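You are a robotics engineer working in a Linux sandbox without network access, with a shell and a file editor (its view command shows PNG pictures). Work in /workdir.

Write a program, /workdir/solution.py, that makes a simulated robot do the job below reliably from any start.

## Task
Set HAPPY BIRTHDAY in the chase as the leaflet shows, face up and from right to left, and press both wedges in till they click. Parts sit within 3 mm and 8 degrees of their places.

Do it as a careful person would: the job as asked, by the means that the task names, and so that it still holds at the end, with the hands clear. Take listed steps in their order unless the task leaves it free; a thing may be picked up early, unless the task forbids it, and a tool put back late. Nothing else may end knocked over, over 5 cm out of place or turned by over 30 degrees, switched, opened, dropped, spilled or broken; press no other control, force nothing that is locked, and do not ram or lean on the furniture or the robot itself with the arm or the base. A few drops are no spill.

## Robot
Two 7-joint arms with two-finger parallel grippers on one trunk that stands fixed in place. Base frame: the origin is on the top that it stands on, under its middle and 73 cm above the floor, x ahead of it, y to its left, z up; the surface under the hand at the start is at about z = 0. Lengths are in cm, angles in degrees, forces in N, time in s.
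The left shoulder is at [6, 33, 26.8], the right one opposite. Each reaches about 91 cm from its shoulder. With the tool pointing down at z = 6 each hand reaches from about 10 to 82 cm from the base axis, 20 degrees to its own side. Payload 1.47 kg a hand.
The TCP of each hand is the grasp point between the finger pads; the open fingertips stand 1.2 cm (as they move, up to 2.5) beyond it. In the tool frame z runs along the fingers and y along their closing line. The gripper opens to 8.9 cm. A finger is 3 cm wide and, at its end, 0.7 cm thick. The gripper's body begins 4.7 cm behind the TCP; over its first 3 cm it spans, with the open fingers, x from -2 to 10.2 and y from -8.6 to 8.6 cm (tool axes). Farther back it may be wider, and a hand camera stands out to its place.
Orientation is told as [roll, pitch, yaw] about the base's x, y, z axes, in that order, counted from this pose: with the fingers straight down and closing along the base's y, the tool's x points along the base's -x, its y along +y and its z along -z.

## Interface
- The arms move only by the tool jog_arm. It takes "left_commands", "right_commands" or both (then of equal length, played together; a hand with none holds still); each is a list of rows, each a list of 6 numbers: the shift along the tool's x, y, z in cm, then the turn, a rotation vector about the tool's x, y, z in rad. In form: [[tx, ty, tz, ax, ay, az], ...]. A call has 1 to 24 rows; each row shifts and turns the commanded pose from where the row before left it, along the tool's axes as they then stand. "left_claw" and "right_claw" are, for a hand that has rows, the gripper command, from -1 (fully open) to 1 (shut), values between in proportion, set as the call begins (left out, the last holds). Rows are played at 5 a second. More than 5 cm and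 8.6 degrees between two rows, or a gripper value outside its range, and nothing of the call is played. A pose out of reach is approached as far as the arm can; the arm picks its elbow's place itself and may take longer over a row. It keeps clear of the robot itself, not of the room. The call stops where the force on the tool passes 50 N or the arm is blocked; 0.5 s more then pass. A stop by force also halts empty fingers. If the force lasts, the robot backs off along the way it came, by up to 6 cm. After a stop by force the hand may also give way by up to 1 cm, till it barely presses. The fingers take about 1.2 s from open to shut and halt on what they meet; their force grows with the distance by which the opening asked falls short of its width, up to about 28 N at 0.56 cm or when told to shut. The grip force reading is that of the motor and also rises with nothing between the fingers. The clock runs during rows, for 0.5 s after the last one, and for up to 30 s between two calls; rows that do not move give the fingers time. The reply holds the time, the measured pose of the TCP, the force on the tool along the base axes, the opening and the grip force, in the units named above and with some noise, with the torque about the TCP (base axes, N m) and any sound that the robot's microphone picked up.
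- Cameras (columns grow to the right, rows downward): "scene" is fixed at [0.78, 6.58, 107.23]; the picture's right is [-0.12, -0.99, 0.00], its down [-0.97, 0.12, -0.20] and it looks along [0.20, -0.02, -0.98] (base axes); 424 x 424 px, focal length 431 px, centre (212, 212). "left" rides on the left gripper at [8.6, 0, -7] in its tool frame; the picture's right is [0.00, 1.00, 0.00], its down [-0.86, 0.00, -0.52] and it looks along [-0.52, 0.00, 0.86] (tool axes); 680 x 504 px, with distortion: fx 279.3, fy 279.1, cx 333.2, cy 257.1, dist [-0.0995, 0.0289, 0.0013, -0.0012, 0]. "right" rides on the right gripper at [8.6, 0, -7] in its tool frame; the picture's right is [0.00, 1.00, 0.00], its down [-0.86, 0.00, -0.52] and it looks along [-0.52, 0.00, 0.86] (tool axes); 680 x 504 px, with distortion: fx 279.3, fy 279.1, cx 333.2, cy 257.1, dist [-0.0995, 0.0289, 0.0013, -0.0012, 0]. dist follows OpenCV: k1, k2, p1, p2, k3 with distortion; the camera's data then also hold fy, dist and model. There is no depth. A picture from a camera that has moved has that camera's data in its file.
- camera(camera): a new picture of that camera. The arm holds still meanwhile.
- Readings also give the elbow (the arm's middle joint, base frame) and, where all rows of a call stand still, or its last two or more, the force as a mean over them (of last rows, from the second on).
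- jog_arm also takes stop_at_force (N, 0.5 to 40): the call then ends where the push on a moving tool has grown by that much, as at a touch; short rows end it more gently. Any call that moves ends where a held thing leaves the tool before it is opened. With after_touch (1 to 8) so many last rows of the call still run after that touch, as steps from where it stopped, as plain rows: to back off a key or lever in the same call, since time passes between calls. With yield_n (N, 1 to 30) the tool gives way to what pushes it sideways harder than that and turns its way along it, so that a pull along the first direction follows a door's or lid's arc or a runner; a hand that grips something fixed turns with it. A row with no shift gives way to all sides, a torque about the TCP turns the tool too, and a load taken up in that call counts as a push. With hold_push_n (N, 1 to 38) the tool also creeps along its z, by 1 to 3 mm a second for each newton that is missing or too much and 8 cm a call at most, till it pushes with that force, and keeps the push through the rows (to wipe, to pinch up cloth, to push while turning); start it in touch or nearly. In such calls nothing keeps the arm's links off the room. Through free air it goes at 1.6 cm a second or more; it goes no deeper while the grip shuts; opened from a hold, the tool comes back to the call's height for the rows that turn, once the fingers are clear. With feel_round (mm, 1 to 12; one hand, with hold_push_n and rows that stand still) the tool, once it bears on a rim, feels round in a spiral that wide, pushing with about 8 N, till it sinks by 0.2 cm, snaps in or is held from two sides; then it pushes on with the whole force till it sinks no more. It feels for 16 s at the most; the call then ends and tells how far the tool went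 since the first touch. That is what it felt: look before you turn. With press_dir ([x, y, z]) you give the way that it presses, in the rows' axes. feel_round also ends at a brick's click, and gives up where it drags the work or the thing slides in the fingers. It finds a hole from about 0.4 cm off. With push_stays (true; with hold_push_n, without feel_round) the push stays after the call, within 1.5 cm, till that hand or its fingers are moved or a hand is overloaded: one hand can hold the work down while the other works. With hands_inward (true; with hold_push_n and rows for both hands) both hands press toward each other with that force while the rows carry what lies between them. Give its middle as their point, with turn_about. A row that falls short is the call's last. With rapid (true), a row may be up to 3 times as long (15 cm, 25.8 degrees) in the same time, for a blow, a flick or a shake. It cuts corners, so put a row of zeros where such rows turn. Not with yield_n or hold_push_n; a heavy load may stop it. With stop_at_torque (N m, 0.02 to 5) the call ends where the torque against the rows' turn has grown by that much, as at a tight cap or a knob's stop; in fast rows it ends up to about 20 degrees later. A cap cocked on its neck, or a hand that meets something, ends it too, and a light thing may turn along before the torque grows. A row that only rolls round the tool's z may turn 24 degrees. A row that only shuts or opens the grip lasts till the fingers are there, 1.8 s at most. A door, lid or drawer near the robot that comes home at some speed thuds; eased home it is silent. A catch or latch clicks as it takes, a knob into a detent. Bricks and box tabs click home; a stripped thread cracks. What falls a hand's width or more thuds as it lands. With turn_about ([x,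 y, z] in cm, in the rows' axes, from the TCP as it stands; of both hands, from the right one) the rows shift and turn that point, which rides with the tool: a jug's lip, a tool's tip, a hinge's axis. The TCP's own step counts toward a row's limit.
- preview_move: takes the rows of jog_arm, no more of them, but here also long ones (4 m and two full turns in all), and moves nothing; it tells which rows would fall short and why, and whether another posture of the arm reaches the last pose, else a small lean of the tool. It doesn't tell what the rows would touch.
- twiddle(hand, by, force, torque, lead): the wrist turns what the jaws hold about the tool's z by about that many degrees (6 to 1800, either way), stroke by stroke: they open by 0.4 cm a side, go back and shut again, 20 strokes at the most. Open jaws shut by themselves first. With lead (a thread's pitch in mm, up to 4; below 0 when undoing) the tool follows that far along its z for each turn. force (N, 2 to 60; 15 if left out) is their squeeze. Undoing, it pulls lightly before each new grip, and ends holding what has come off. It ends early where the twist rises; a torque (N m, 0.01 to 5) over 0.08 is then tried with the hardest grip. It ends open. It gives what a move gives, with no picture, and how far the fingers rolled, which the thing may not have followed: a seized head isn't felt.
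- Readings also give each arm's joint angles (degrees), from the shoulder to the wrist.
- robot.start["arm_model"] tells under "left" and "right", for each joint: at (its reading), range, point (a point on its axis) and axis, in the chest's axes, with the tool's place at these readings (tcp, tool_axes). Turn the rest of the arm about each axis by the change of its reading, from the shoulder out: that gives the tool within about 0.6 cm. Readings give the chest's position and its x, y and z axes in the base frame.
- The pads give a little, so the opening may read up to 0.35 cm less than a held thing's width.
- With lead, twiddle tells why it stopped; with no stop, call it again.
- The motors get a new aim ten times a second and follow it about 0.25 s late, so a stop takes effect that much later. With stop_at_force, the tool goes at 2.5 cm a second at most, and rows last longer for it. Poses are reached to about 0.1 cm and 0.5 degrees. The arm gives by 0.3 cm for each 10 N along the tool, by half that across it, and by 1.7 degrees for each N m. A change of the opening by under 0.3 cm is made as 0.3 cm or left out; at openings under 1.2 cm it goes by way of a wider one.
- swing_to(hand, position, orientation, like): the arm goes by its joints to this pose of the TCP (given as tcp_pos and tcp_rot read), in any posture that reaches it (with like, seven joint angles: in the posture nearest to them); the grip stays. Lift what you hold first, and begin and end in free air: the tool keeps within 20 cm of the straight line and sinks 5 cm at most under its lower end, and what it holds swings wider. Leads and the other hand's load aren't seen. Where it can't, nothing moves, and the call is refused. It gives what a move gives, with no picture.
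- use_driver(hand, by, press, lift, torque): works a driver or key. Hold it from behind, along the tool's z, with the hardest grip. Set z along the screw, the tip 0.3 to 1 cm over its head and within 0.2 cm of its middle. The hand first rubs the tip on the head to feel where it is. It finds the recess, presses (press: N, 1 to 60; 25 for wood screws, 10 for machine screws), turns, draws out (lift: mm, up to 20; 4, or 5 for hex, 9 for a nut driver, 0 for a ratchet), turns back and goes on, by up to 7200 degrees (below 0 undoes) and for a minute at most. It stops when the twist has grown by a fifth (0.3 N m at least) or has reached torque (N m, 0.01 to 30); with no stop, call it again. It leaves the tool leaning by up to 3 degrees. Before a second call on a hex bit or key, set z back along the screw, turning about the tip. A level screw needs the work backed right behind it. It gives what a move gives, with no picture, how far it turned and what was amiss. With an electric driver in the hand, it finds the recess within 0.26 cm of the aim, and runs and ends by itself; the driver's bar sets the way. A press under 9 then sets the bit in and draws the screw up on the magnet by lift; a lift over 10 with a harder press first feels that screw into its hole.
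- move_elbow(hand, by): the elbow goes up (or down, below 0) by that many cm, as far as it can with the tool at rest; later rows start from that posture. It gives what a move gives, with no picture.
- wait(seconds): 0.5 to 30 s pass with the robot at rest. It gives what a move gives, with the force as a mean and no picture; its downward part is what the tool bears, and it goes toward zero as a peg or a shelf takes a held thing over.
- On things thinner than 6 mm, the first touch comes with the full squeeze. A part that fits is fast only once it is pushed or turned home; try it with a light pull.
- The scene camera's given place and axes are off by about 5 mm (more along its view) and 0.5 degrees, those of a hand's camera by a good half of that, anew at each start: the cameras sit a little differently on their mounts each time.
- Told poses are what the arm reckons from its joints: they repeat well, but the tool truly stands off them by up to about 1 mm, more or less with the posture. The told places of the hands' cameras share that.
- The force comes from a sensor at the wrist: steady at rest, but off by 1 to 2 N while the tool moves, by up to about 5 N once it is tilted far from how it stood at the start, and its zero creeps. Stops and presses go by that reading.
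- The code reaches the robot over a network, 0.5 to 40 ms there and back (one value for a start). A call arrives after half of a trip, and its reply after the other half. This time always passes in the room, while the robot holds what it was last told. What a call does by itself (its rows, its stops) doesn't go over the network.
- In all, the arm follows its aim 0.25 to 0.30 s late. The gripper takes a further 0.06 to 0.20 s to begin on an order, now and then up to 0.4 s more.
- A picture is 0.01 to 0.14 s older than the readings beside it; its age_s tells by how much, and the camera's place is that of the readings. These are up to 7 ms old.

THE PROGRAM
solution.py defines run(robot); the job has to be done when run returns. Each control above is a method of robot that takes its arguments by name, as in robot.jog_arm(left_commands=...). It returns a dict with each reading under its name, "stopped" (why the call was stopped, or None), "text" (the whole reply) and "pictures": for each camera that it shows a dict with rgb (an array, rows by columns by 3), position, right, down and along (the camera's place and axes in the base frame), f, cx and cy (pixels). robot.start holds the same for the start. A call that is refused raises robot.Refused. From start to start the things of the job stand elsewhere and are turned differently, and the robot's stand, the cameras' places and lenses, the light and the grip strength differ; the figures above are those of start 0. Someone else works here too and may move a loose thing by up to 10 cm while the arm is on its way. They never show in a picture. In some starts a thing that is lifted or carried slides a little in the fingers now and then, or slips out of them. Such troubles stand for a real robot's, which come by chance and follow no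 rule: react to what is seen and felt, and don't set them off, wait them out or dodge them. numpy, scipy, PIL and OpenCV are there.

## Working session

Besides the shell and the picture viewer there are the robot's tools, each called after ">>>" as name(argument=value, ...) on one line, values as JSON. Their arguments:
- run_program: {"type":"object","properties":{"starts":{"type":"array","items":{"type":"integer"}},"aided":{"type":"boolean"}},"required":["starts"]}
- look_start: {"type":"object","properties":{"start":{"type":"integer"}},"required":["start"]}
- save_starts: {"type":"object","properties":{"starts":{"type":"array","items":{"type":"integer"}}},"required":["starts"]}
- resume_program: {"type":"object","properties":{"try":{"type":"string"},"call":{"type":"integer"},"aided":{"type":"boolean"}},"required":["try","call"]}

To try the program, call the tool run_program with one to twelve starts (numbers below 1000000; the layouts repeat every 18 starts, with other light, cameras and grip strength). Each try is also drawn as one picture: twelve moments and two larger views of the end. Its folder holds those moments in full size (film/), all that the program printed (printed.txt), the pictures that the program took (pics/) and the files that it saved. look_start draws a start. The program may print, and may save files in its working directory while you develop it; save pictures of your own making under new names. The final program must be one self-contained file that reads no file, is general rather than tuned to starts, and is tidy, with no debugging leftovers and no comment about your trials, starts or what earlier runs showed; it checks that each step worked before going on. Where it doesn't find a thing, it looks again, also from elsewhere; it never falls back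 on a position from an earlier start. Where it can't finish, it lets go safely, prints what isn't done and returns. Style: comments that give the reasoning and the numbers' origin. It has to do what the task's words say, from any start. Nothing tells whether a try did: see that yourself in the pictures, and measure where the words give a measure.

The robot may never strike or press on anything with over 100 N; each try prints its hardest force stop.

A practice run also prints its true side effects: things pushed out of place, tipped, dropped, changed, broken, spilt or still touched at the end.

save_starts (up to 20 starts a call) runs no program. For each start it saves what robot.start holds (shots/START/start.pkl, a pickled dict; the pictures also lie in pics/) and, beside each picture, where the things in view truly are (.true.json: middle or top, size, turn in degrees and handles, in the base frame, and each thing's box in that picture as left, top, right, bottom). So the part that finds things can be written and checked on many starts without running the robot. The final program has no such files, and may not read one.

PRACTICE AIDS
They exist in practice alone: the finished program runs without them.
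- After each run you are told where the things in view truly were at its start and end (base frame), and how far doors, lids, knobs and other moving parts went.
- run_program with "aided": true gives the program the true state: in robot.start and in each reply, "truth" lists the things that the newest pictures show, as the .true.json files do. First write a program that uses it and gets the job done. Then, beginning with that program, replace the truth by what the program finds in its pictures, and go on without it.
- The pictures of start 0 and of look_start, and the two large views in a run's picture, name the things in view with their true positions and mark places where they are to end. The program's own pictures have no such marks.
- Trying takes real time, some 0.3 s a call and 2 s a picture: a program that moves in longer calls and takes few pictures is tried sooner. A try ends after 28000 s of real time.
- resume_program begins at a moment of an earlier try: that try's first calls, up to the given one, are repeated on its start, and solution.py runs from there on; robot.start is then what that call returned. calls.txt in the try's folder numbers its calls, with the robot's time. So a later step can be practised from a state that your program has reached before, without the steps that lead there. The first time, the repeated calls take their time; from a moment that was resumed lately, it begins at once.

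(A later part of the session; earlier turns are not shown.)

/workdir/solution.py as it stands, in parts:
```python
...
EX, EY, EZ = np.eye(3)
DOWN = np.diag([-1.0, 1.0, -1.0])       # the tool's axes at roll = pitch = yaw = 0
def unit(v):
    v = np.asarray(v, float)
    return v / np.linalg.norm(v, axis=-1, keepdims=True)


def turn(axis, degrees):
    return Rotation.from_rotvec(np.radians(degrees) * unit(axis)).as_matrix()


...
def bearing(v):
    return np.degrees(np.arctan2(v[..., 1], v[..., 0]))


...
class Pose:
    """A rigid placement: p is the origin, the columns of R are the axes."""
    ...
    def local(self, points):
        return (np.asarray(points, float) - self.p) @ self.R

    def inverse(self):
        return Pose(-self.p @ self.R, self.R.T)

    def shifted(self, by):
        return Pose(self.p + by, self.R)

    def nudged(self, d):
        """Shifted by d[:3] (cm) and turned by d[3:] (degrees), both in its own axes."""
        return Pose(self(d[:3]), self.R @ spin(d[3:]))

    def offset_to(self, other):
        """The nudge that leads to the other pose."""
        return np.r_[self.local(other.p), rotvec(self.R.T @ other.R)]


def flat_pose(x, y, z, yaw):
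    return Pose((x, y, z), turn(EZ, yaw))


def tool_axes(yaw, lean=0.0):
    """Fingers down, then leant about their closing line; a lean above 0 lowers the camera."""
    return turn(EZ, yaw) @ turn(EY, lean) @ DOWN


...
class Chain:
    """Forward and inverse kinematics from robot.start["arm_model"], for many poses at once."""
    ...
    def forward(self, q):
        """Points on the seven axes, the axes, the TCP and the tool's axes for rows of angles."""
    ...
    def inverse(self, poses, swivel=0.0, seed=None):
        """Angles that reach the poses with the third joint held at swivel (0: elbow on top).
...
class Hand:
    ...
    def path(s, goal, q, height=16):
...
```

View /workdir/tmp/a.png

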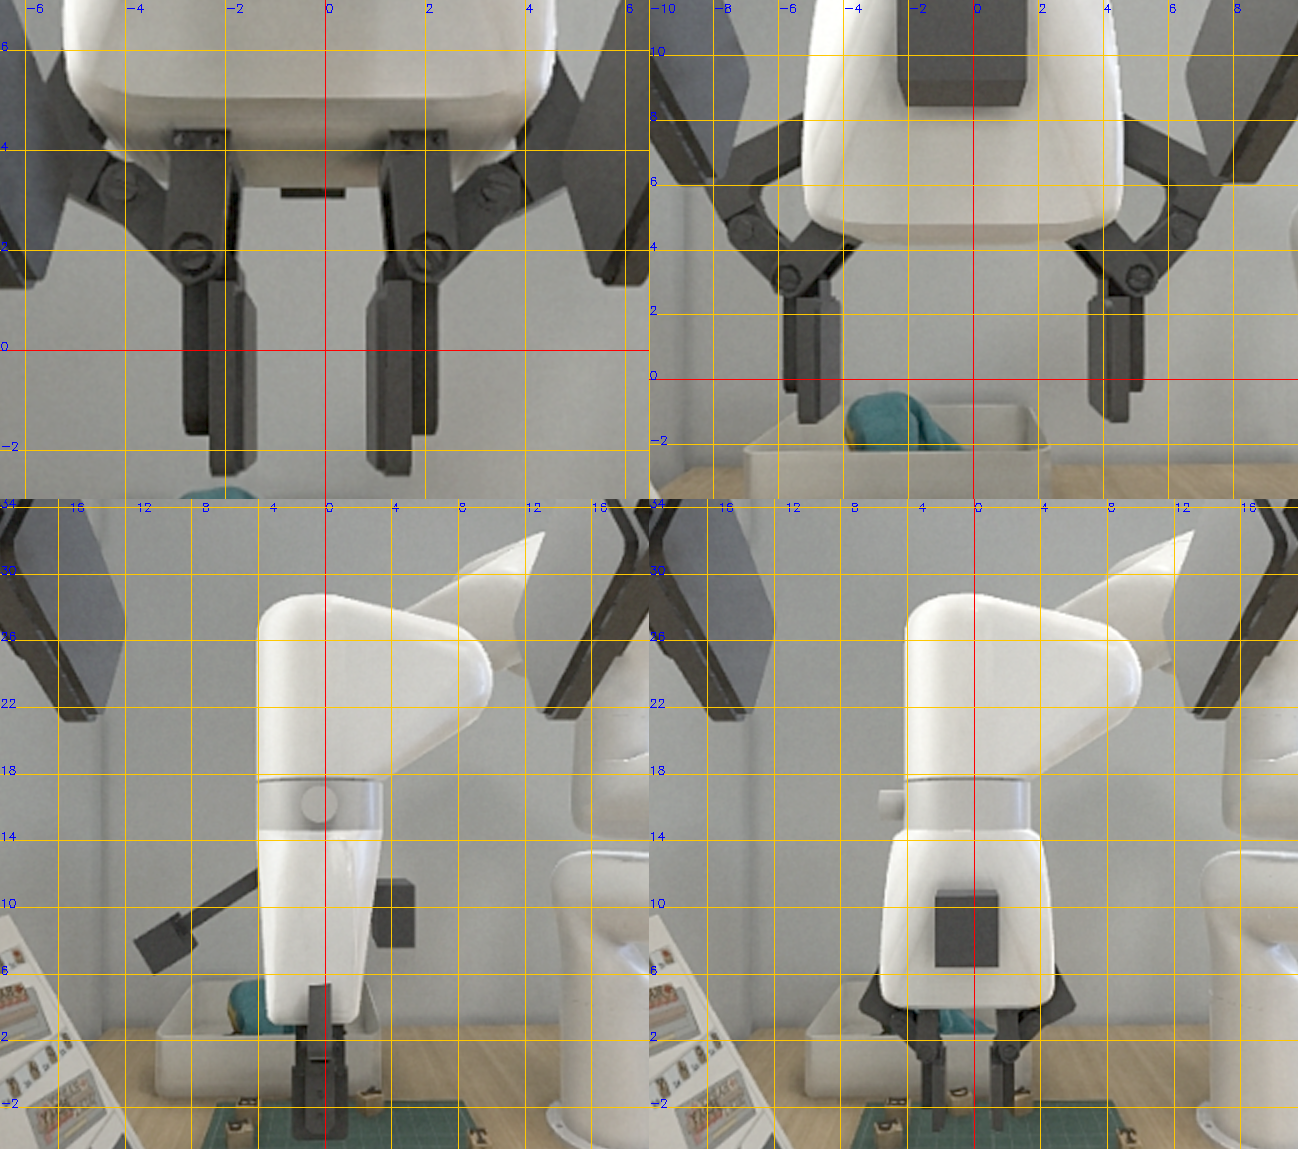

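View /workdir/tmp/b.png

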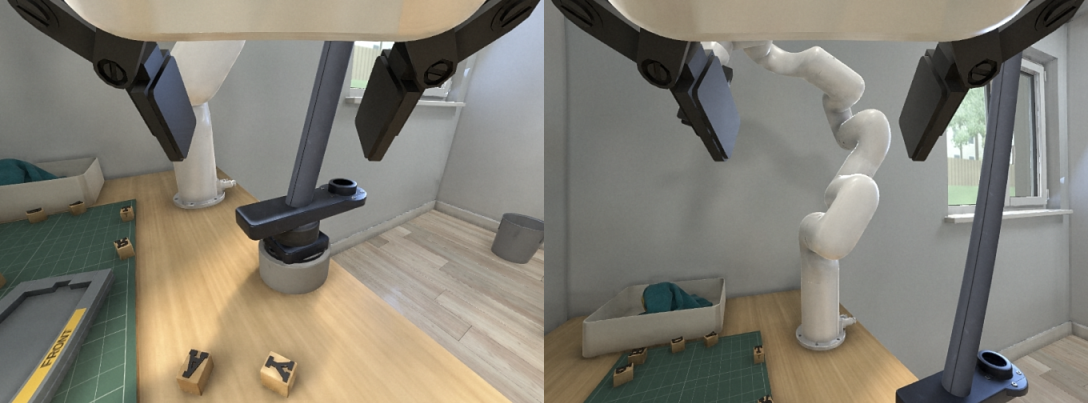

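```bash
cd /workdir
cat > parts/30_view.py <<'EOF'


# ---------------------------------------------------------------- pictures

# The hand camera in the tool frame, from the robot's description: right, down, along.
CAMERA = Pose((8.6, 0, -7), turn(EY, -31.1) @ turn(EZ, 90))


def fingertip(gap):
    """How far the fingertips stand beyond the TCP (measured by touching the mat)."""
    return np.interp(gap, (0, 2.7, 4.4, 6.7, 8.9), (2.45, 2.53, 2.39, 1.97, 1.23))


def box_corners(low, high):
    return np.array(list(itertools.product(*zip(low, high))), float)


class View:
    """A picture of a hand camera. mount is that camera's offset from its told place."""

    def __init__(self, picture, gap, mount):
        axes = Rotation.from_matrix(np.array([picture[k] for k in ("right", "down", "along")]).T)
        self.told = Pose(picture["position"], axes.as_matrix())
        self.tool = self.told @ CAMERA.inverse()
        self.mount, self.gap = mount, gap
        self.focal = np.array([picture["f"], picture.get("fy", picture["f"])], float)
        self.centre = np.array([picture["cx"], picture["cy"]], float)
        self.dist = np.array(picture.get("dist", np.zeros(5)), float)
        self.rgb = np.asarray(picture["rgb"], np.float32)
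        self.open = self._outside_gripper()

    @property
    def camera(self):
        return self.told.nudged(self.mount)

    def project(self, points, camera=None):
        """Pixels of points in the base frame; far off the picture for those behind the lens."""
        c = (camera or self.camera).local(points)
        xy = np.clip(c[..., :2] / np.maximum(c[..., 2:], 1e-3), -3, 3)
        x, y = xy[..., 0], xy[..., 1]
        k1, k2, p1, p2, k3 = self.dist
        r2 = x * x + y * y
        radial = 1 + r2 * (k1 + r2 * (k2 + r2 * k3))
        bent = np.stack([x * radial + 2 * p1 * x * y + p2 * (r2 + 2 * x * x),
                         y * radial + 2 * p2 * x * y + p1 * (r2 + 2 * y * y)], -1)
        return self.centre + self.focal * bent

    def _outside_gripper(self):
        """1 where the picture shows the room, 0 where it shows the hand itself."""
        mask = np.ones(self.rgb.shape[:2], np.float32)
        half, tip = self.gap / 2, fingertip(self.gap)
        solids = [box_corners((-2.8, -5.2, -6.0), (2.8, 5.2, -4.2))]
        for side in (np.array([1, 1, 1]), np.array([1, -1, 1])):
            knuckle = box_corners((-1.3, half + 0.1, tip - 5.0), (1.3, half + 1.7, tip - 3.6))
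            solids += [side * box_corners((-1.62, half - 0.08, tip - 4), (1.62, half + 0.8, tip + 0.08)),
                       side * box_corners((-1.1, half, tip - 4), (1.1, half + 1.45, tip - 0.7)),
                       side * np.r_[knuckle, box_corners((-1.3, 1.6, -5), (1.3, half + 5, -4.2))]]
        for solid in solids:
            outline = cv2.convexHull(self.project(self.tool(solid)).astype(np.int32))
            cv2.fillConvexPoly(mask, outline, 0)
        return mask

    @staticmethod
    def read(image, pixels):
        """The image between its pixels, 0 outside of it."""
        flat = np.asarray(pixels, np.float32).reshape(-1, 2)
        # cv2.remap wants a map whose sides are under 32767.
        grid = np.r_[flat, np.zeros((-len(flat) % 512 + 512, 2), np.float32)].reshape(-1, 512, 2)
        values = cv2.remap(image, grid, None, cv2.INTER_LINEAR).reshape(-1, *image.shape[2:])
        return values[:len(flat)].reshape(*pixels.shape[:-1], *image.shape[2:])

    def sample(self, points):
        """The colours at which points are seen, and whether they are in the open picture."""
        pixels = self.project(points)
        return self.read(self.rgb, pixels), self.read(self.open, pixels) > 0.99


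def plane_grid(xs, ys, z=0.0):
    """Points of a level plane; the first index runs along x, the second along y."""
    return np.stack(np.broadcast_arrays(xs[:, None], ys[None, :], z), -1).astype(float)
EOF
cat > parts/40_room.py <<'EOF'


# ---------------------------------------------------------------- the room

MAT_TOP = 0.9                           # measured by touch; the table is z = 0
MAT_HALF = np.array([15.0, 37.0])


class Box:
    """An obstacle."""

    def __init__(self, pose, half):
        self.pose, self.half = pose, np.array(half, float)

    @staticmethod
    def spanning(frame, low, high):
        low, high = np.array(low, float), np.array(high, float)
        return Box(frame @ Pose((low + high) / 2), (high - low) / 2)

    def distance(self, points):
        """Distance of points from the box, below 0 inside."""
        d = abs(self.pose.local(points)) - self.half
        return np.linalg.norm(np.maximum(d, 0), axis=-1) + np.minimum(d.max(-1), 0)


def furniture(mat):
    """What stands round the mat, measured in pictures and with about 1 cm to spare."""
    leaflet = mat @ Pose((MAT_HALF[0] + 1.6, 0, 0), turn(EY, -51))
    return [Box.spanning(leaflet, (0, -23, -25), (32, 23, 0)),
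            Box.spanning(mat, (-5.7, -62, 0), (23, -MAT_HALF[1] - 2.0, 10)),    # the two bins
            Box.spanning(mat, (-4.4, MAT_HALF[1] + 3.2, 0), (21, 62, 10)),
            Box.spanning(mat, (-150, -150, 0), (150, -61, 200)),                # the two walls
            Box.spanning(mat, (37, -150, 0), (150, 150, 200))]


# The mast of the scene camera between the arms, and the plate that it stands on.
MAST = [Box.spanning(Pose(), (-8, -4.8, 0), (4.8, 4.8, 110)),
        Box.spanning(Pose(), (-8, -3, 10), (9.5, 3, 15))]


def finger_points(gap):
    """Points on both fingers (tool frame), closer together than any part is thin."""
    half, tip = gap / 2, fingertip(gap)
    plate = itertools.product(np.linspace(-1.55, 1.55, 5), (half, half + 0.72), tip - np.arange(4))
    rib = itertools.product((-1, 0, 1), (half + 1.35,), (tip - 0.85, tip - 2, tip - 3.2))
    points = np.array([*plate, *rib])
    return np.r_[points, points * (1, -1, 1)]


def hand_balls(gap):
    """Balls (x, y, z, radius) round the linkage, the gripper's body, the camera and the wrist."""
    half, tip = gap / 2, fingertip(gap)
    side = np.array([(0, half + 0.9, tip - 4.4, 1.3), (0, half + 2.6, tip - 5.8, 1.3),
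                     (0, min(half + 4, 7.4), tip - 7, 1.3), (0, 2.5, -6.8, 3.0), (0, 1.5, -11, 3.7)])
    middle = [(0, 0, -6.8, 3.0), (-3.9, 0, -9.8, 2.3), (9.3, 0, -8.1, 2.1), (6, 0, -10.5, 1.0),
              (0, 0, -16, 4.4), (0, 0, -20.5, 4.2), (0, 0, -25, 4.2)]
    return np.r_[side, side * (1, -1, 1, 1), middle]


def arm_balls(chain, q):
    """Balls round the upper arm and the forearm, for rows of joint angles."""
    joints = chain.forward(q)[0]
    balls = [np.c_[joints[:, a] + share * (joints[:, b] - joints[:, a]), np.full(len(q), radius)]
             for a, b, share, radius in ((1, 3, 0.35, 9), (1, 3, 0.7, 8), (3, 4, 0, 10), (3, 4, 0.3, 9),
                                         (3, 4, 0.55, 7), (3, 4, 0.8, 7), (3, 4, 1, 7))]
    return np.stack(balls, 1)


def placed(poses, balls):
    """Balls (or points) of the tool frame in the base frame, once for each pose."""
    centres = np.array([pose(balls[:, :3]) for pose in poses])
    radii = balls[:, 3] if balls.shape[1] > 3 else 0.0
    return np.concatenate([centres, np.zeros(centres.shape[:2])[..., None] + np.c_[radii]], 2)


def clearance(balls, boxes):
    """The least distance from the boxes and the table, for each row of balls."""
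    least = balls[..., 2] - balls[..., 3]
    for box in boxes:
        least = np.minimum(least, box.distance(balls[..., :3]) - balls[..., 3])
    return least.min(-1)


def find_mat(views):
    """The cutting mat: the rectangle of its size that is greenest against its surroundings."""
    best = (-np.inf, None)
    xs, ys, step = np.arange(-5, 75, 0.4), np.arange(-90, 90, 0.4), 0.4
    inner = tuple(int(n) // 2 * 2 + 1 for n in 2 * MAT_HALF[::-1] / step)
    outer = (inner[0] + 10, inner[1] + 10)
    for yaw in np.arange(-30, 30.1, 1.5):
        points = flat_pose(0, 0, MAT_TOP, yaw)(plane_grid(xs, ys))
        total, count = np.zeros((2, len(xs), len(ys)), np.float32)
        for view in views:
            rgb, seen = view.sample(points)
            green = np.log((rgb[..., 1] + 5) / (rgb[..., 0] + 5))
            total += seen * np.clip(green - np.median(green[seen]), -0.3, 0.3)
            count += seen
        green = total / np.maximum(count, 1)
        inside, around = (cv2.boxFilter(green, -1, size, normalize=False) for size in (inner, outer))
        # The 2 cm rim counts threefold, which makes the peak sharp.
        score = inside - 3 * (around - inside)
        i, j = np.unravel_index(score.argmax(), score.shape)
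        if score[i, j] > best[0]:
            best = (score[i, j], flat_pose(*points[i, j, :2], 0, yaw))
    return best[1]
EOF
cat > parts/50_hand.py <<'EOF'


# ---------------------------------------------------------------- moving one hand

class Trouble(Exception):
    """A step did not work; the caller tries it another way or gives up safely."""


class Hand:
    """One arm with its gripper and camera. world holds the readings and the obstacles."""

    def __init__(self, world, name):
        self.world, self.robot, self.name = world, world.robot, name
        start = self.robot.start
        chest = Pose(start["chest position"], np.array(start["chest axes"]).T)
        self.chain = Chain(start["arm_model"][name], chest)
        self.aim = self.pose            # the commanded pose, which rows start from
        self.mount = np.zeros(6)        # the camera's offset from its told place
        self.load = np.zeros((0, 3))    # corners of the part that it holds (tool frame)
        self.other = None
        self.parked = False

    def reading(self, key):
        return self.world.readings[f"{self.name}_{key}"]

    @property
    def pose(self):
        angles = Rotation.from_euler("xyz", self.reading("tcp_rot"), degrees=True)
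        return Pose(self.reading("tcp_pos"), angles.as_matrix() @ DOWN)

    @property
    def joints(self):
        return np.array(self.reading("joint angles"), float)

    @property
    def gap(self):
        return float(self.reading("finger_gap"))

    @property
    def force(self):
        return np.array(self.reading("ft_force"), float)

    def look(self):
        picture = self.robot.camera(camera=self.name)["pictures"][self.name]
        return View(picture, self.gap, self.mount)

    # ---- planning

    def room_for(self, poses, q, gap, skip=()):
        """Clearance in cm of the fingers, and of the rest of the arm, at each pose."""
        boxes = self.world.obstacles(skip)
        fingers = placed(poses, np.r_[finger_points(gap), self.load])
        hand, arm = placed(poses, hand_balls(gap)), arm_balls(self.chain, q)
        mine = np.concatenate([hand, arm], 1)
        theirs = np.r_[placed([self.other.pose], hand_balls(self.other.gap))[0],
                       arm_balls(self.other.chain, self.other.joints[None])[0],
                       [(*self.other.chain.shoulder, 7.5)]]
        apart = np.linalg.norm(mine[:, :, None, :3] - theirs[:, :3], axis=3) - mine[:, :, None, 3] - theirs[:, 3]
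        rest = np.minimum(clearance(mine, boxes), apart.min((1, 2)))
        # Both arms stand on columns of 4.5 cm radius; the robot itself keeps 2 to 3 cm off them.
        both = np.concatenate([fingers, hand], 1)
        for shoulder in (self.chain.shoulder, self.other.chain.shoulder):
            off = both[..., :3] - shoulder
            off[..., 2] = np.maximum(off[..., 2], 0)
            rest = np.minimum(rest, (np.linalg.norm(off, axis=2) - both[..., 3]).min(1) - 7.0)
        return clearance(fingers, boxes), rest

    def postures(self, poses):
        """Joint angles for each pose, with the elbow as upright as the limits allow, and a
        cost: 0 for an easy posture, infinite where there is none."""
        best, cost = np.zeros((len(poses), 7)), np.full(len(poses), np.inf)
        for swivel in (0, 25, -25, 50, -50):
            todo = np.flatnonzero(cost > 0.5)
            if len(todo):
                q, margin = self.chain.inverse([poses[i] for i in todo], swivel)
                price = abs(swivel) / 50 + np.maximum(0, 14 - margin) / 8
                # An almost straight elbow can't follow small corrections.
                price[(margin < 4) | (q[:, 3] < 28)] = np.inf
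                better = price < cost[todo]
                best[todo[better]], cost[todo[better]] = q[better], price[better]
        return best, cost

    # ---- straight moves

    def rows(self, path, step):
        rows, at = [], self.aim
        for goal in path:
            d, start = at.offset_to(goal), at
            # Just under the limits of 5 cm and 8.6 degrees a row.
            n = int(max(1, np.ceil(np.linalg.norm(d[:3]) / step), np.ceil(np.linalg.norm(d[3:]) / 8.4)))
            for k in range(1, n + 1):
                there = start.nudged(d * k / n)
                row = at.offset_to(there)
                rows.append([*row[:3].tolist(), *np.radians(row[3:]).tolist()])
                at = there
        return rows

    def can_follow(self, *path):
        rows = self.rows(path, 4.0)[:24]
        return "fall short" not in self.robot.preview_move(**{f"{self.name}_commands": rows})["text"]

    def move(self, *path, step=4.0, gap=None, **options):
        """Straight lines through the poses. Tells whether the robot stopped on the way."""
        rows, start = self.rows(path, step), self.aim
        if gap is not None:
            options[f"{self.name}_claw"] = float(np.clip(1 - gap / 4.45, -1, 1))
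        self.parked = False
        for i in range(0, len(rows), 24):
            self.world.note(self.robot.jog_arm(**{f"{self.name}_commands": rows[i:i + 24]}, **options))
            if self.world.readings["stopped"]:
                self.aim = self._stopped_on([start, *path])
                return True
        self._arrived(path[-1])
        return False

    def _stopped_on(self, path):
        """After a stop the commanded pose lies on the path, as far along as the tool got."""
        spots = [a.nudged(a.offset_to(b) * share) for a, b in zip(path, path[1:])
                 for share in np.linspace(0, 1, 200)]
        here = self.pose
        spot = min(spots, key=lambda spot: np.linalg.norm(spot.p - here.p))
        off = spot.offset_to(here)
        on_line = "row's line" in self.world.readings["stopped"]
        return spot if on_line and np.linalg.norm(off[:3]) < 0.4 and np.linalg.norm(off[3:]) < 1 else here

    def _arrived(self, goal):
        off = goal.offset_to(self.pose)
        # Poses are met to 0.1 cm and 0.5 degrees; far more than that, and the arm fell short.
        self.aim = goal if np.linalg.norm(off[:3]) < 1.2 and np.linalg.norm(off[3:]) < 3 else self.pose

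    def grip(self, gap):
        self.move(self.aim, gap=gap)

    # ---- long moves

    def swing(self, pose, q):
        angles = Rotation.from_matrix(pose.R @ DOWN).as_euler("xyz", degrees=True)
        try:
            self.world.note(self.robot.swing_to(hand=self.name, position=pose.p.tolist(),
                                                orientation=angles.tolist(), like=q.tolist()))
        except self.robot.Refused as refusal:
            raise Trouble(f"the {self.name} arm has no way there ({refusal})") from refusal
        self.parked = False
        self._arrived(pose)
        if self.aim is not pose:
            raise Trouble(f"the {self.name} arm was held up on its way")

    def clear_between(self, *postures):
        """Whether swings through these postures keep clear; a swing runs evenly in the joints."""
        q = np.concatenate([np.linspace(a, b, 20) for a, b in zip(postures, postures[1:])])
        poses = [Pose(p, R) for p, R in zip(*self.chain.forward(q)[2:])]
        fingers, rest = self.room_for(poses, q, self.gap)
        # The ends were checked by whoever chose them; the way between needs more room.
        return (fingers.min() > min(2.0, fingers[0] - 0.3, fingers[-1] - 0.3)
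                and rest.min() > min(1.0, rest[0] - 0.3, rest[-1] - 0.3))

    @staticmethod
    def raised(pose, height):
        """The pose drawn back along its fingers, or straight up where they lean far, to a height."""
        way = unit(-pose.R[:, 2] + EZ)
        return pose.shifted(way * max(0.0, height - pose.p[2]) / way[2])

    def travel(self, goal, q):
        """To a pose in free air, in the posture q: up, across by the joints, and down."""
        d = self.aim.offset_to(goal)
        if abs(q - self.joints).max() < 25 and np.linalg.norm(d[:3]) < 12:
            poses = [self.aim.nudged(d * share) for share in np.linspace(0.1, 1, 10)]
            fingers, rest = self.room_for(poses, np.linspace(self.joints, q, 10), self.gap)
            if min(fingers.min(), rest.min()) > 0.8:
                return self.arrive(goal)
        for height, via in itertools.product((13, 19, 27), (False, True)):
            up, over = self.raised(self.aim, height), self.raised(goal, height)
            ends, margin = self.chain.inverse([up, over], seed=[self.joints, q])
            between = [np.array([(ends[0, 0] + ends[1, 0]) / 2, -10, 0, 115, 0, 70, ends[1, 6]])] * via
            if margin.min() > 0 and self.clear_between(ends[0], *between, ends[1]):
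                if up.p[2] > self.aim.p[2] + 0.01:
                    self.arrive(up)
                for posture in between:
                    self.swing(self.pose_at(posture), posture)
                self.swing(over, ends[1])
                return self.arrive(goal) if over.p[2] > goal.p[2] + 0.01 else None
        raise Trouble(f"the {self.name} arm finds no clear way")

    def arrive(self, goal):
        if self.move(goal) or np.linalg.norm(self.pose.p - goal.p) > 0.5:
            raise Trouble(f"the {self.name} hand did not get where it was sent")

    def pose_at(self, q):
        return Pose(*(value[0] for value in self.chain.forward(q[None])[2:]))

    def park(self):
        """High over its own column's side of the table, the camera looking straight down."""
        if not self.parked:
            pose = Pose(self.chain.shoulder * (1, 0.9, 0) + (17, 0, 48), tool_axes(180, 20))
            self.travel(pose, self.postures([pose])[0][0])
            self.parked = True
EOF
cat > dev/build.py <<'EOF'
import sys,glob
parts=sorted(glob.glob('/workdir/parts/*.py'))
extra=sys.argv[1:]
open('/workdir/solution.py','w').write(''.join(open(p).read() for p in parts)+''.join('\n\n'+open(p).read() for p in extra))
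EOF
cat > dev/collect.py <<'EOF'
import pickle
np.set_printoptions(precision=1, suppress=True, linewidth=160)
class World:
    def __init__(s, robot):
        s.robot = robot; s.readings = robot.start; s.mat = None; s.pics = []
        s.hands = [Hand(s, 'left'), Hand(s, 'right')]
        s.hands[0].other, s.hands[1].other = s.hands[::-1]
    def note(s, r): s.readings = r
    def obstacles(s, skip=()):
        low = [Box.spanning(Pose(), (-20, -90, 0), (90, 90, 3.6))]
        return MAST + low + (furniture(s.mat) if s.mat else [])
def look(w, h, tag):
    rep = w.robot.camera(camera=h.name); p = rep['pictures'][h.name]
    p.update(tag=tag, hand=h.name, gap=h.gap, truth=rep.get('truth')); w.pics.append(p)
    return View(p, h.gap, h.mount)
def view(w, target, opts, tag, hands=None):
    best = None
    for h in hands or w.hands:
        poses = []; pen = []
        for yaw, lean, dist, c in opts:
            R = tool_axes(yaw, lean); poses.append(Pose(np.array(target) - R @ CAMERA.R[:, 2]*dist - R @ CAMERA.p, R)); pen.append(c)
        q, cost = h.postures(poses)
        f, r = h.room_for(poses, q, h.gap)
        if not h.other.parked: r = np.maximum(r, np.where(r < -1e9, 0, r))
        cost = cost + pen + abs(q - h.joints).max(1)/200 + np.where((f > 1) & (r > 1), 0, np.inf) + (1.0 if h.parked and not h.other.parked else 0)
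        i = cost.argmin()
        if np.isfinite(cost[i]) and (best is None or cost[i] < best[0]): best = (cost[i], h, poses[i], q[i])
    if best is None: print('no view', tag); return
    _, h, pose, q = best
    try:
        h.other.park(); h.travel(pose, q)
    except Trouble as e: print('trouble', tag, e); return
    return look(w, h, tag)
def run(robot):
    w = World(robot); L, R = w.hands
    vs = []
    for h in w.hands: h.park()
    for h in w.hands: vs.append(look(w, h, 'over'))
    w.mat = find_mat(vs); print('mat', w.mat.p, bearing(w.mat.R[:, 0]))
    for h, ys in ((R, (-30, -10)), (L, (30, 10))):
        for k, y in enumerate(ys):
            for x in ((4, -19) if k == 0 else (-19, 4)):
                t = w.mat((x, y, 0))
                view(w, t, [(yaw, lean, d, abs(lean-31)/30 + (d-28)/8) for yaw in range(-180, 180, 30) for lean in (31, 20, 10) for d in (28, 34)], 'survey')
    things = {}
    for p in w.pics:
        for t in p['truth']: things[(t['name'], tuple(t['centre']))] = t
    ts = sorted([t for t in things.values() if 'chase' not in t['name']], key=lambda t: -t['centre'][1])
    rng = np.random.default_rng(int(abs(ts[0]['centre'][1])*10))
    for t in ts:
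        c = t['centre']
        if 'wedge' in t['name'] or ('block' in t['name'] and t['tilt'] > 0):
            for y0 in (0, 120, 240)[:2 if 'wedge' in t['name'] else 3]:
                view(w, c, [(y0+dy, lean, d, abs(dy)/20 + abs(lean+5)/20 + (d-15)/5) for dy in (0, 20, -20, 40, -40) for lean in (-5, 10, -20) for d in (15, 19, 24)], 'around ' + t['name'])
        elif 'bar' in t['name'] or c[2] < 1.5 or rng.random() < 0.45:
            view(w, c, [(t['yaw']+dy, lean, d, abs(lean)/10 + (d-15)/3) for dy in (0, 180) for lean in (0, -25, 15) for d in (15, 19, 24)], 'close ' + t['name'])
    for h in w.hands: h.park()
    for p in w.pics: p['rgb'] = cv2.imencode('.png', p['rgb'])[1]
    pickle.dump(dict(pics=w.pics, mat=(w.mat.p, w.mat.R)), open('pics.pkl', 'wb'))
EOF
python3 dev/build.py dev/collect.py; python3 - <<'EOF'
import pickle,time
exec(open('/workdir/solution.py').read())
print(CAMERA.R.T.round(3).tolist())
for s in range(0,18,3):
    d=pickle.load(open(f'/workdir/shots/{s}/start.pkl','rb'))
    t=time.time(); m=find_mat([View(d['pictures'][h],8.88,np.zeros(6)) for h in ('left','right')]); print(s,m.p,bearing(m.R[:,0]),time.time()-t)
class Rb: start=d
w=World(Rb)
for h in w.hands:
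    pose = Pose(h.chain.shoulder * (1, 0.9, 0) + (17, 0, 48), tool_axes(180, 20)); print(h.postures([pose]), (pose@CAMERA).p)
h=w.hands[1]; print(arm_balls(h.chain,np.array([[5.1,-23.1,-42.3,118.2,13.6,103.6,-127.8]]))[0], placed([h.pose_at(np.array([5.1,-23.1,-42.3,118.2,13.6,103.6,-127.8]))],hand_balls(8.9))[0][-3:])
P={p['tag']:p for p in pickle.load(open('/workdir/runs/005_start0/pics.pkl','rb'))}
o=[]
for t in ('claw-1','claw0.4'):
    v=View(P[t],P[t]['gap'],np.zeros(6)); im=v.rgb.copy(); im[...,0]+=80*(1-v.open); o.append(im[250:,:,::-1])
cv2.imwrite('/workdir/tmp/a.png',np.hstack(o))
EOF
```

```text
[[0.0, 1.0, 0.0], [-0.856, 0.0, -0.517], [-0.517, 0.0, 0.856]]
0 [35.8 -2.   0. ] 0.0 0.6437392234802246
3 [35.4  2.8  0. ] 0.0 0.5661375522613525
6 [ 30.2 -16.8   0. ] 0.0 0.5686690807342529
9 [ 35.8 -12.    0. ] 0.0 0.5523416996002197
12 [ 35.4 -12.    0. ] 0.0 0.5441434383392334
15 [35.4  3.6  0. ] 0.0 0.5408556461334229
(array([[ 22.3, -63. ,   0. , 122.7,  -7.6, 101.5,  19.5]]), array([0.])) [28.7 29.7 57.5]
(array([[ 22.3, -62.9,   0. , 122.7,  -7.6, 101.5,  19.5]]), array([0.])) [ 28.7 -29.7  57.5]
[[  3.3 -34.5  36.8   9. ]
 [  0.7 -36.   46.7   8. ]
 [ -1.6 -37.2  55.3  10. ]
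 [  7.  -43.3  55.6   9. ]
 [ 14.1 -48.4  55.9   7. ]
 [ 21.3 -53.5  56.2   7. ]
 [ 27.  -57.5  56.5   7. ]] [[ 32.8 -55.2  46.7   4.4]
 [ 33.1 -58.   50.3   4.2]
 [ 33.4 -60.7  53.9   4.2]][ WARN:0@3.749] global loadsave.cpp:1063 imwrite_ Unsupported depth image for selected encoder is fallbacked to CV_8U.
```

View /workdir/tmp/a.png

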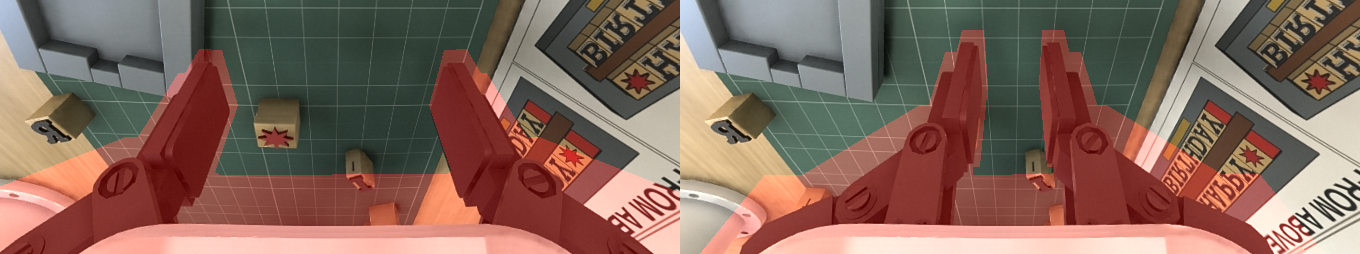

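```bash
cd /workdir; python3 - <<'EOF'
s=open('parts/30_view.py').read()
s=s.replace("box_corners((-2.8, -5.2, -6.0), (2.8, 5.2, -4.2))","box_corners((-2.3, -5.2, -6.0), (2.3, 5.2, -4.55))").replace("box_corners((-1.3, 1.6, -5), (1.3, half + 5, -4.2))","box_corners((-1.3, 1.6, -5), (1.3, half + 4, -4.5))")
open('parts/30_view.py','w').write(s)
s=open('parts/50_hand.py').read()
s=s.replace("+ (17, 0, 48)","+ (22, 0, 48)")
open('parts/50_hand.py','w').write(s)
s=open('dev/collect.py').read()
s=s.replace("    vs = []\n","    vs = [View(robot.start['pictures'][h.name], h.gap, h.mount) for h in w.hands]; w.mat = find_mat(vs); print('mat', w.mat.p)\n")
open('dev/collect.py','w').write(s)
EOF
python3 dev/build.py dev/collect.py
```

```text
(no output)
```

>>> run_program(starts=[2,13], aided=true)

```text
start 2: the program ran to its end; ended at 99 s after 76 calls; force stops 0; side effects: none; picture: runs/008_start2/film.png
truly, at the start (base frame, cm): type chase middle [29.5, -12.0, 1.9], turned -90.0 degrees; spacing bar middle [44.3, -10.2, 1.6], turned -63.0 degrees; star block middle [46.9, -25.4, 2.1], turned -22.0 degrees; letter h block middle [39.7, 11.4, 2.1], turned 158.0 degrees; letter a block middle [28.4, 3.4, 2.1], turned 155.0 degrees; letter p block middle [35.9, 26.6, 1.0], turned 3.0 degrees; letter p block middle [47.5, -40.8, 2.1], turned 24.0 degrees; letter y block middle [24.0, 25.8, 1.8], turned -29.0 degrees; star block middle [15.7, 20.8, 1.2], turned 56.0 degrees; letter b block middle [46.3, 24.1, 2.1], turned -31.0 degrees; letter i block middle [40.3, -32.9, 2.1], turned 104.0 degrees; letter r block middle [15.4, -25.7, 1.2], turned -30.0 degrees; letter t block middle [21.1, -36.1, 2.1], turned -127.0 degrees; letter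 h block middle [40.4, -47.0, 2.1], turned -165.0 degrees; letter d block middle [30.1, -43.5, 2.1], turned 62.0 degrees; letter a block middle [32.9, -37.4, 2.1], turned -82.0 degrees
truly, at the end (base frame, cm): type chase middle [29.5, -12.0, 1.9], turned -90.0 degrees; spacing bar middle [44.3, -10.2, 1.6], turned -63.0 degrees; star block middle [46.9, -25.4, 2.1], turned -22.0 degrees; letter h block middle [39.7, 11.4, 2.1], turned 158.0 degrees; letter a block middle [28.4, 3.4, 2.1], turned 155.0 degrees; letter p block middle [35.9, 26.6, 1.0], turned 3.0 degrees; letter p block middle [47.5, -40.8, 2.1], turned 24.0 degrees; letter y block middle [24.0, 25.8, 1.8], turned -29.0 degrees; star block middle [15.7, 20.8, 1.2], turned 56.0 degrees; letter b block middle [46.3, 24.1, 2.1], turned -31.0 degrees; letter i block middle [40.3, -32.9, 2.1], turned 104.0 degrees; letter r block middle [15.4, -25.7, 1.2], turned -30.0 degrees; letter t block middle [21.1, -36.1, 2.1], turned -127.0 degrees; letter h block middle [40.4, -47.0, 2.1], turned -165.0 degrees; letter d block middle [30.1, -43.5, 2.1], turned 62.0 degrees; letter a block middle [32.9, -37.4, 2.1], turned -82.0 degrees
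mat [ 35.8 -11.6   0. ]
mat [ 35.8 -11.6   0. ] 0.0
trouble around letter y block the right hand did not get where it was sent

start 13: the program ran to its end; ended at 74 s after 58 calls; force stops 0; side effects: none; picture: runs/008_start13/film.png
truly, at the start (base frame, cm): type chase middle [29.5, -22.0, 1.9], turned -90.0 degrees; spacing bar middle [43.8, -22.5, 1.6], turned 60.0 degrees; star block middle [42.2, -40.5, 2.1], turned 13.0 degrees; letter h block middle [44.0, 12.3, 2.1], turned 51.0 degrees; letter a block middle [17.7, -21.6, 1.3], turned -114.0 degrees; letter p block middle [36.8, 11.7, 2.1], turned 0.0 degrees; letter p block middle [44.7, -47.1, 2.1], turned 172.0 degrees; letter y block middle [20.2, 16.5, 1.2], turned -115.0 degrees; star block middle [11.2, 15.3, 1.2], turned 5.0 degrees; letter b block middle [47.1, 3.3, 2.1], turned 73.0 degrees; letter i block middle [36.4, -36.3, 2.1], turned -27.0 degrees; letter r block middle [13.3, -41.4, 1.2], turned 141.0 degrees; letter t block middle [26.0, -48.5, 2.1], turned -96.0 degrees; letter h block middle [38.7, -51.0, 2.1], turned -18.0 degrees; letter d block middle [45.3, -57.6, 2.1], turned -140.0 degrees; letter a block middle [37.5, -45.2, 2.1], turned -142.0 degrees
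truly, at the end (base frame, cm): type chase middle [29.5, -22.0, 1.9], turned -90.0 degrees; spacing bar middle [43.8, -22.5, 1.6], turned 60.0 degrees; star block middle [42.2, -40.5, 2.1], turned 13.0 degrees; letter h block middle [44.0, 12.3, 2.1], turned 51.0 degrees; letter a block middle [17.7, -21.6, 1.3], turned -114.0 degrees; letter p block middle [36.8, 11.7, 2.1], turned 0.0 degrees; letter p block middle [44.7, -47.1, 2.1], turned 172.0 degrees; letter y block middle [20.2, 16.5, 1.2], turned -115.0 degrees; star block middle [11.2, 15.3, 1.2], turned 5.0 degrees; letter b block middle [47.1, 3.3, 2.1], turned 73.0 degrees; letter i block middle [36.4, -36.3, 2.1], turned -27.0 degrees; letter r block middle [13.3, -41.4, 1.2], turned 141.0 degrees; letter t block middle [26.0, -48.5, 2.1], turned -96.0 degrees; letter h block middle [38.7, -51.0, 2.1], turned -18.0 degrees; letter d block middle [45.3, -57.6, 2.1], turned -140.0 degrees; letter a block middle [37.5, -45.2, 2.1], turned -142.0 degrees
mat [ 35. -22.   0.]
mat [ 35.8 -21.6   0. ] 0.0
```

```bash
cd /workdir; cat > dev/data.py <<'EOF'
import pickle, glob, numpy as np, cv2
def load(path):
    d=pickle.load(open(path,'rb'))
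    for p in d['pics']:
        if p['rgb'].ndim!=3: p['rgb']=cv2.imdecode(p['rgb'],1)
    return d
def lib():
    g={}
    exec(''.join(open(p).read() for p in sorted(glob.glob('/workdir/parts/*.py'))),g)
    return g
EOF
python3 - <<'EOF'
import sys; sys.path.insert(0,'dev')
from data import *
globals().update(lib())
d=load('runs/008_start13/pics.pkl'); print([ (p['tag'],p['hand'][0]) for p in d['pics']])
S=[p for p in d['pics'] if p['tag'] in ('survey','over')]
o=[]
for p in S:
    v=View(p,p['gap'],np.zeros(6)); rgb,ok=v.sample(plane_grid(np.arange(60,-5,-.25),np.arange(30,-75,-.25),.9)); rgb[~ok]*=.3; o.append(rgb[:,:,::-1].astype(np.uint8))
o+= [o[0]*0]*2
cv2.imwrite('tmp/a.png',np.vstack([np.hstack(o[3*i:3*i+3]) for i in range(4)]))
EOF
```

```text
[('over', 'l'), ('over', 'r'), ('survey', 'r'), ('survey', 'r'), ('survey', 'r'), ('survey', 'r'), ('survey', 'r'), ('survey', 'r'), ('survey', 'r'), ('survey', 'r'), ('close letter y block', 'r'), ('close star block', 'r'), ('around letter a block', 'r'), ('around letter a block', 'r'), ('around letter a block', 'r'), ('close spacing bar', 'r'), ('close letter r block', 'r'), ('close letter a block', 'r'), ('close letter p block', 'r')]
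```

View /workdir/tmp/a.png

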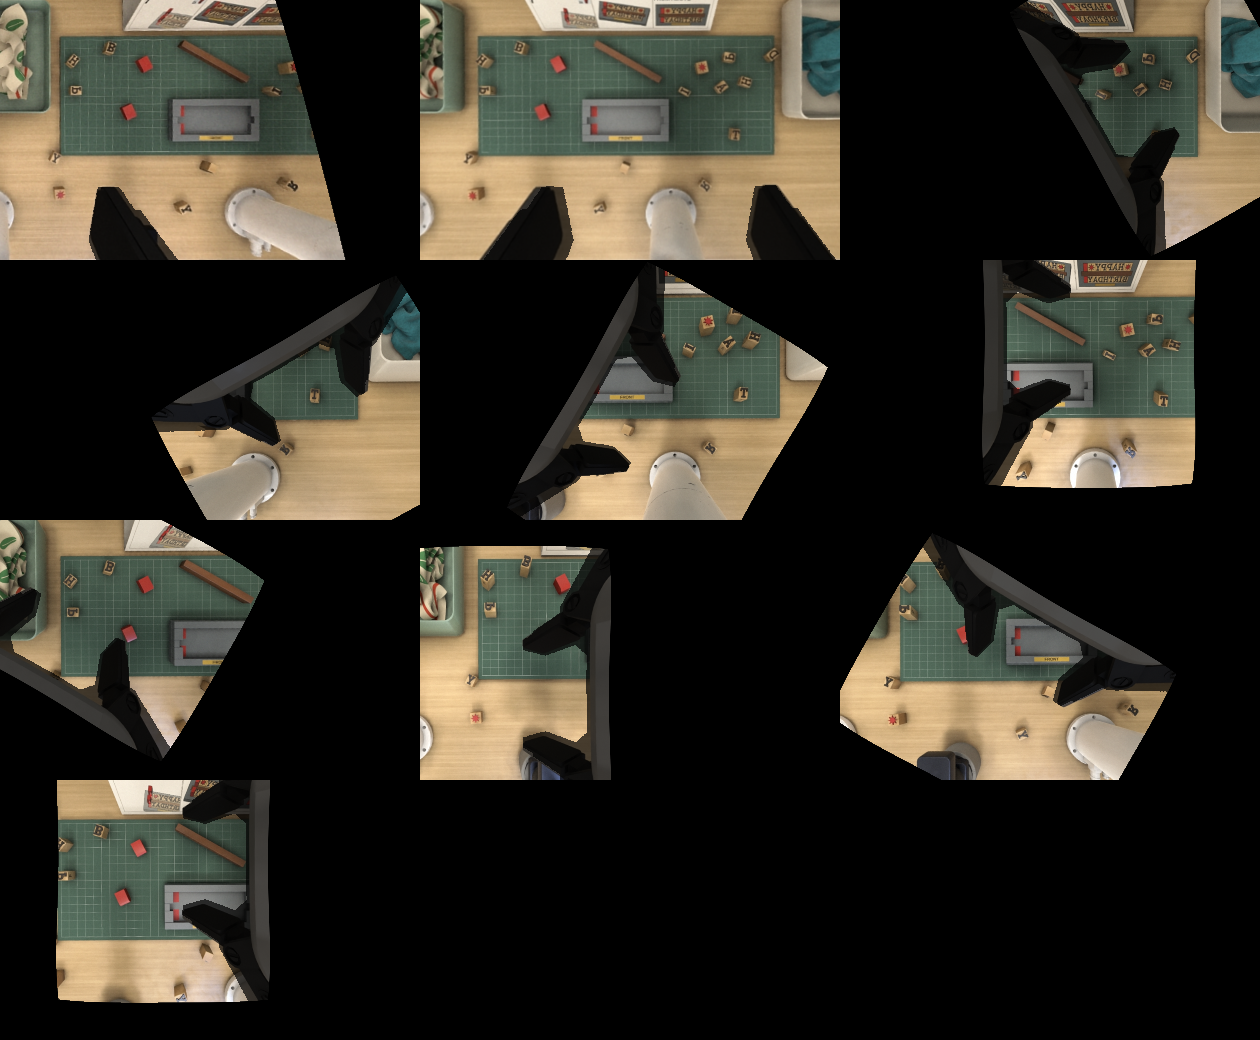

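```bash
cd /workdir; python3 - <<'EOF'
s=open('dev/collect.py').read()
a=s.index("    for h, ys in ((R"); b=s.index("    things = {}")
s=s[:a]+'''    for h, ys in ((R, (-27, -6)), (L, (27, 6))):
        h.grip(0)
        for k, y in enumerate(ys):
            for x in ((5, -19) if k == 0 else (-19, 5)):
                t = w.mat((x, y, 0))
                view(w, t, [(yaw, lean, d, abs(lean-20)/20 + (d-28)/8) for yaw in (0, 180) for lean in (31, 20, 10) for d in (28, 34, 40)], 'survey', [h] if k == 0 and x > 0 else None)
    for h in w.hands: h.move(h.aim, gap=4.5)
'''+s[b:]
open('dev/collect.py','w').write(s)
EOF
python3 dev/build.py dev/collect.py
```

```text
(no output)
```

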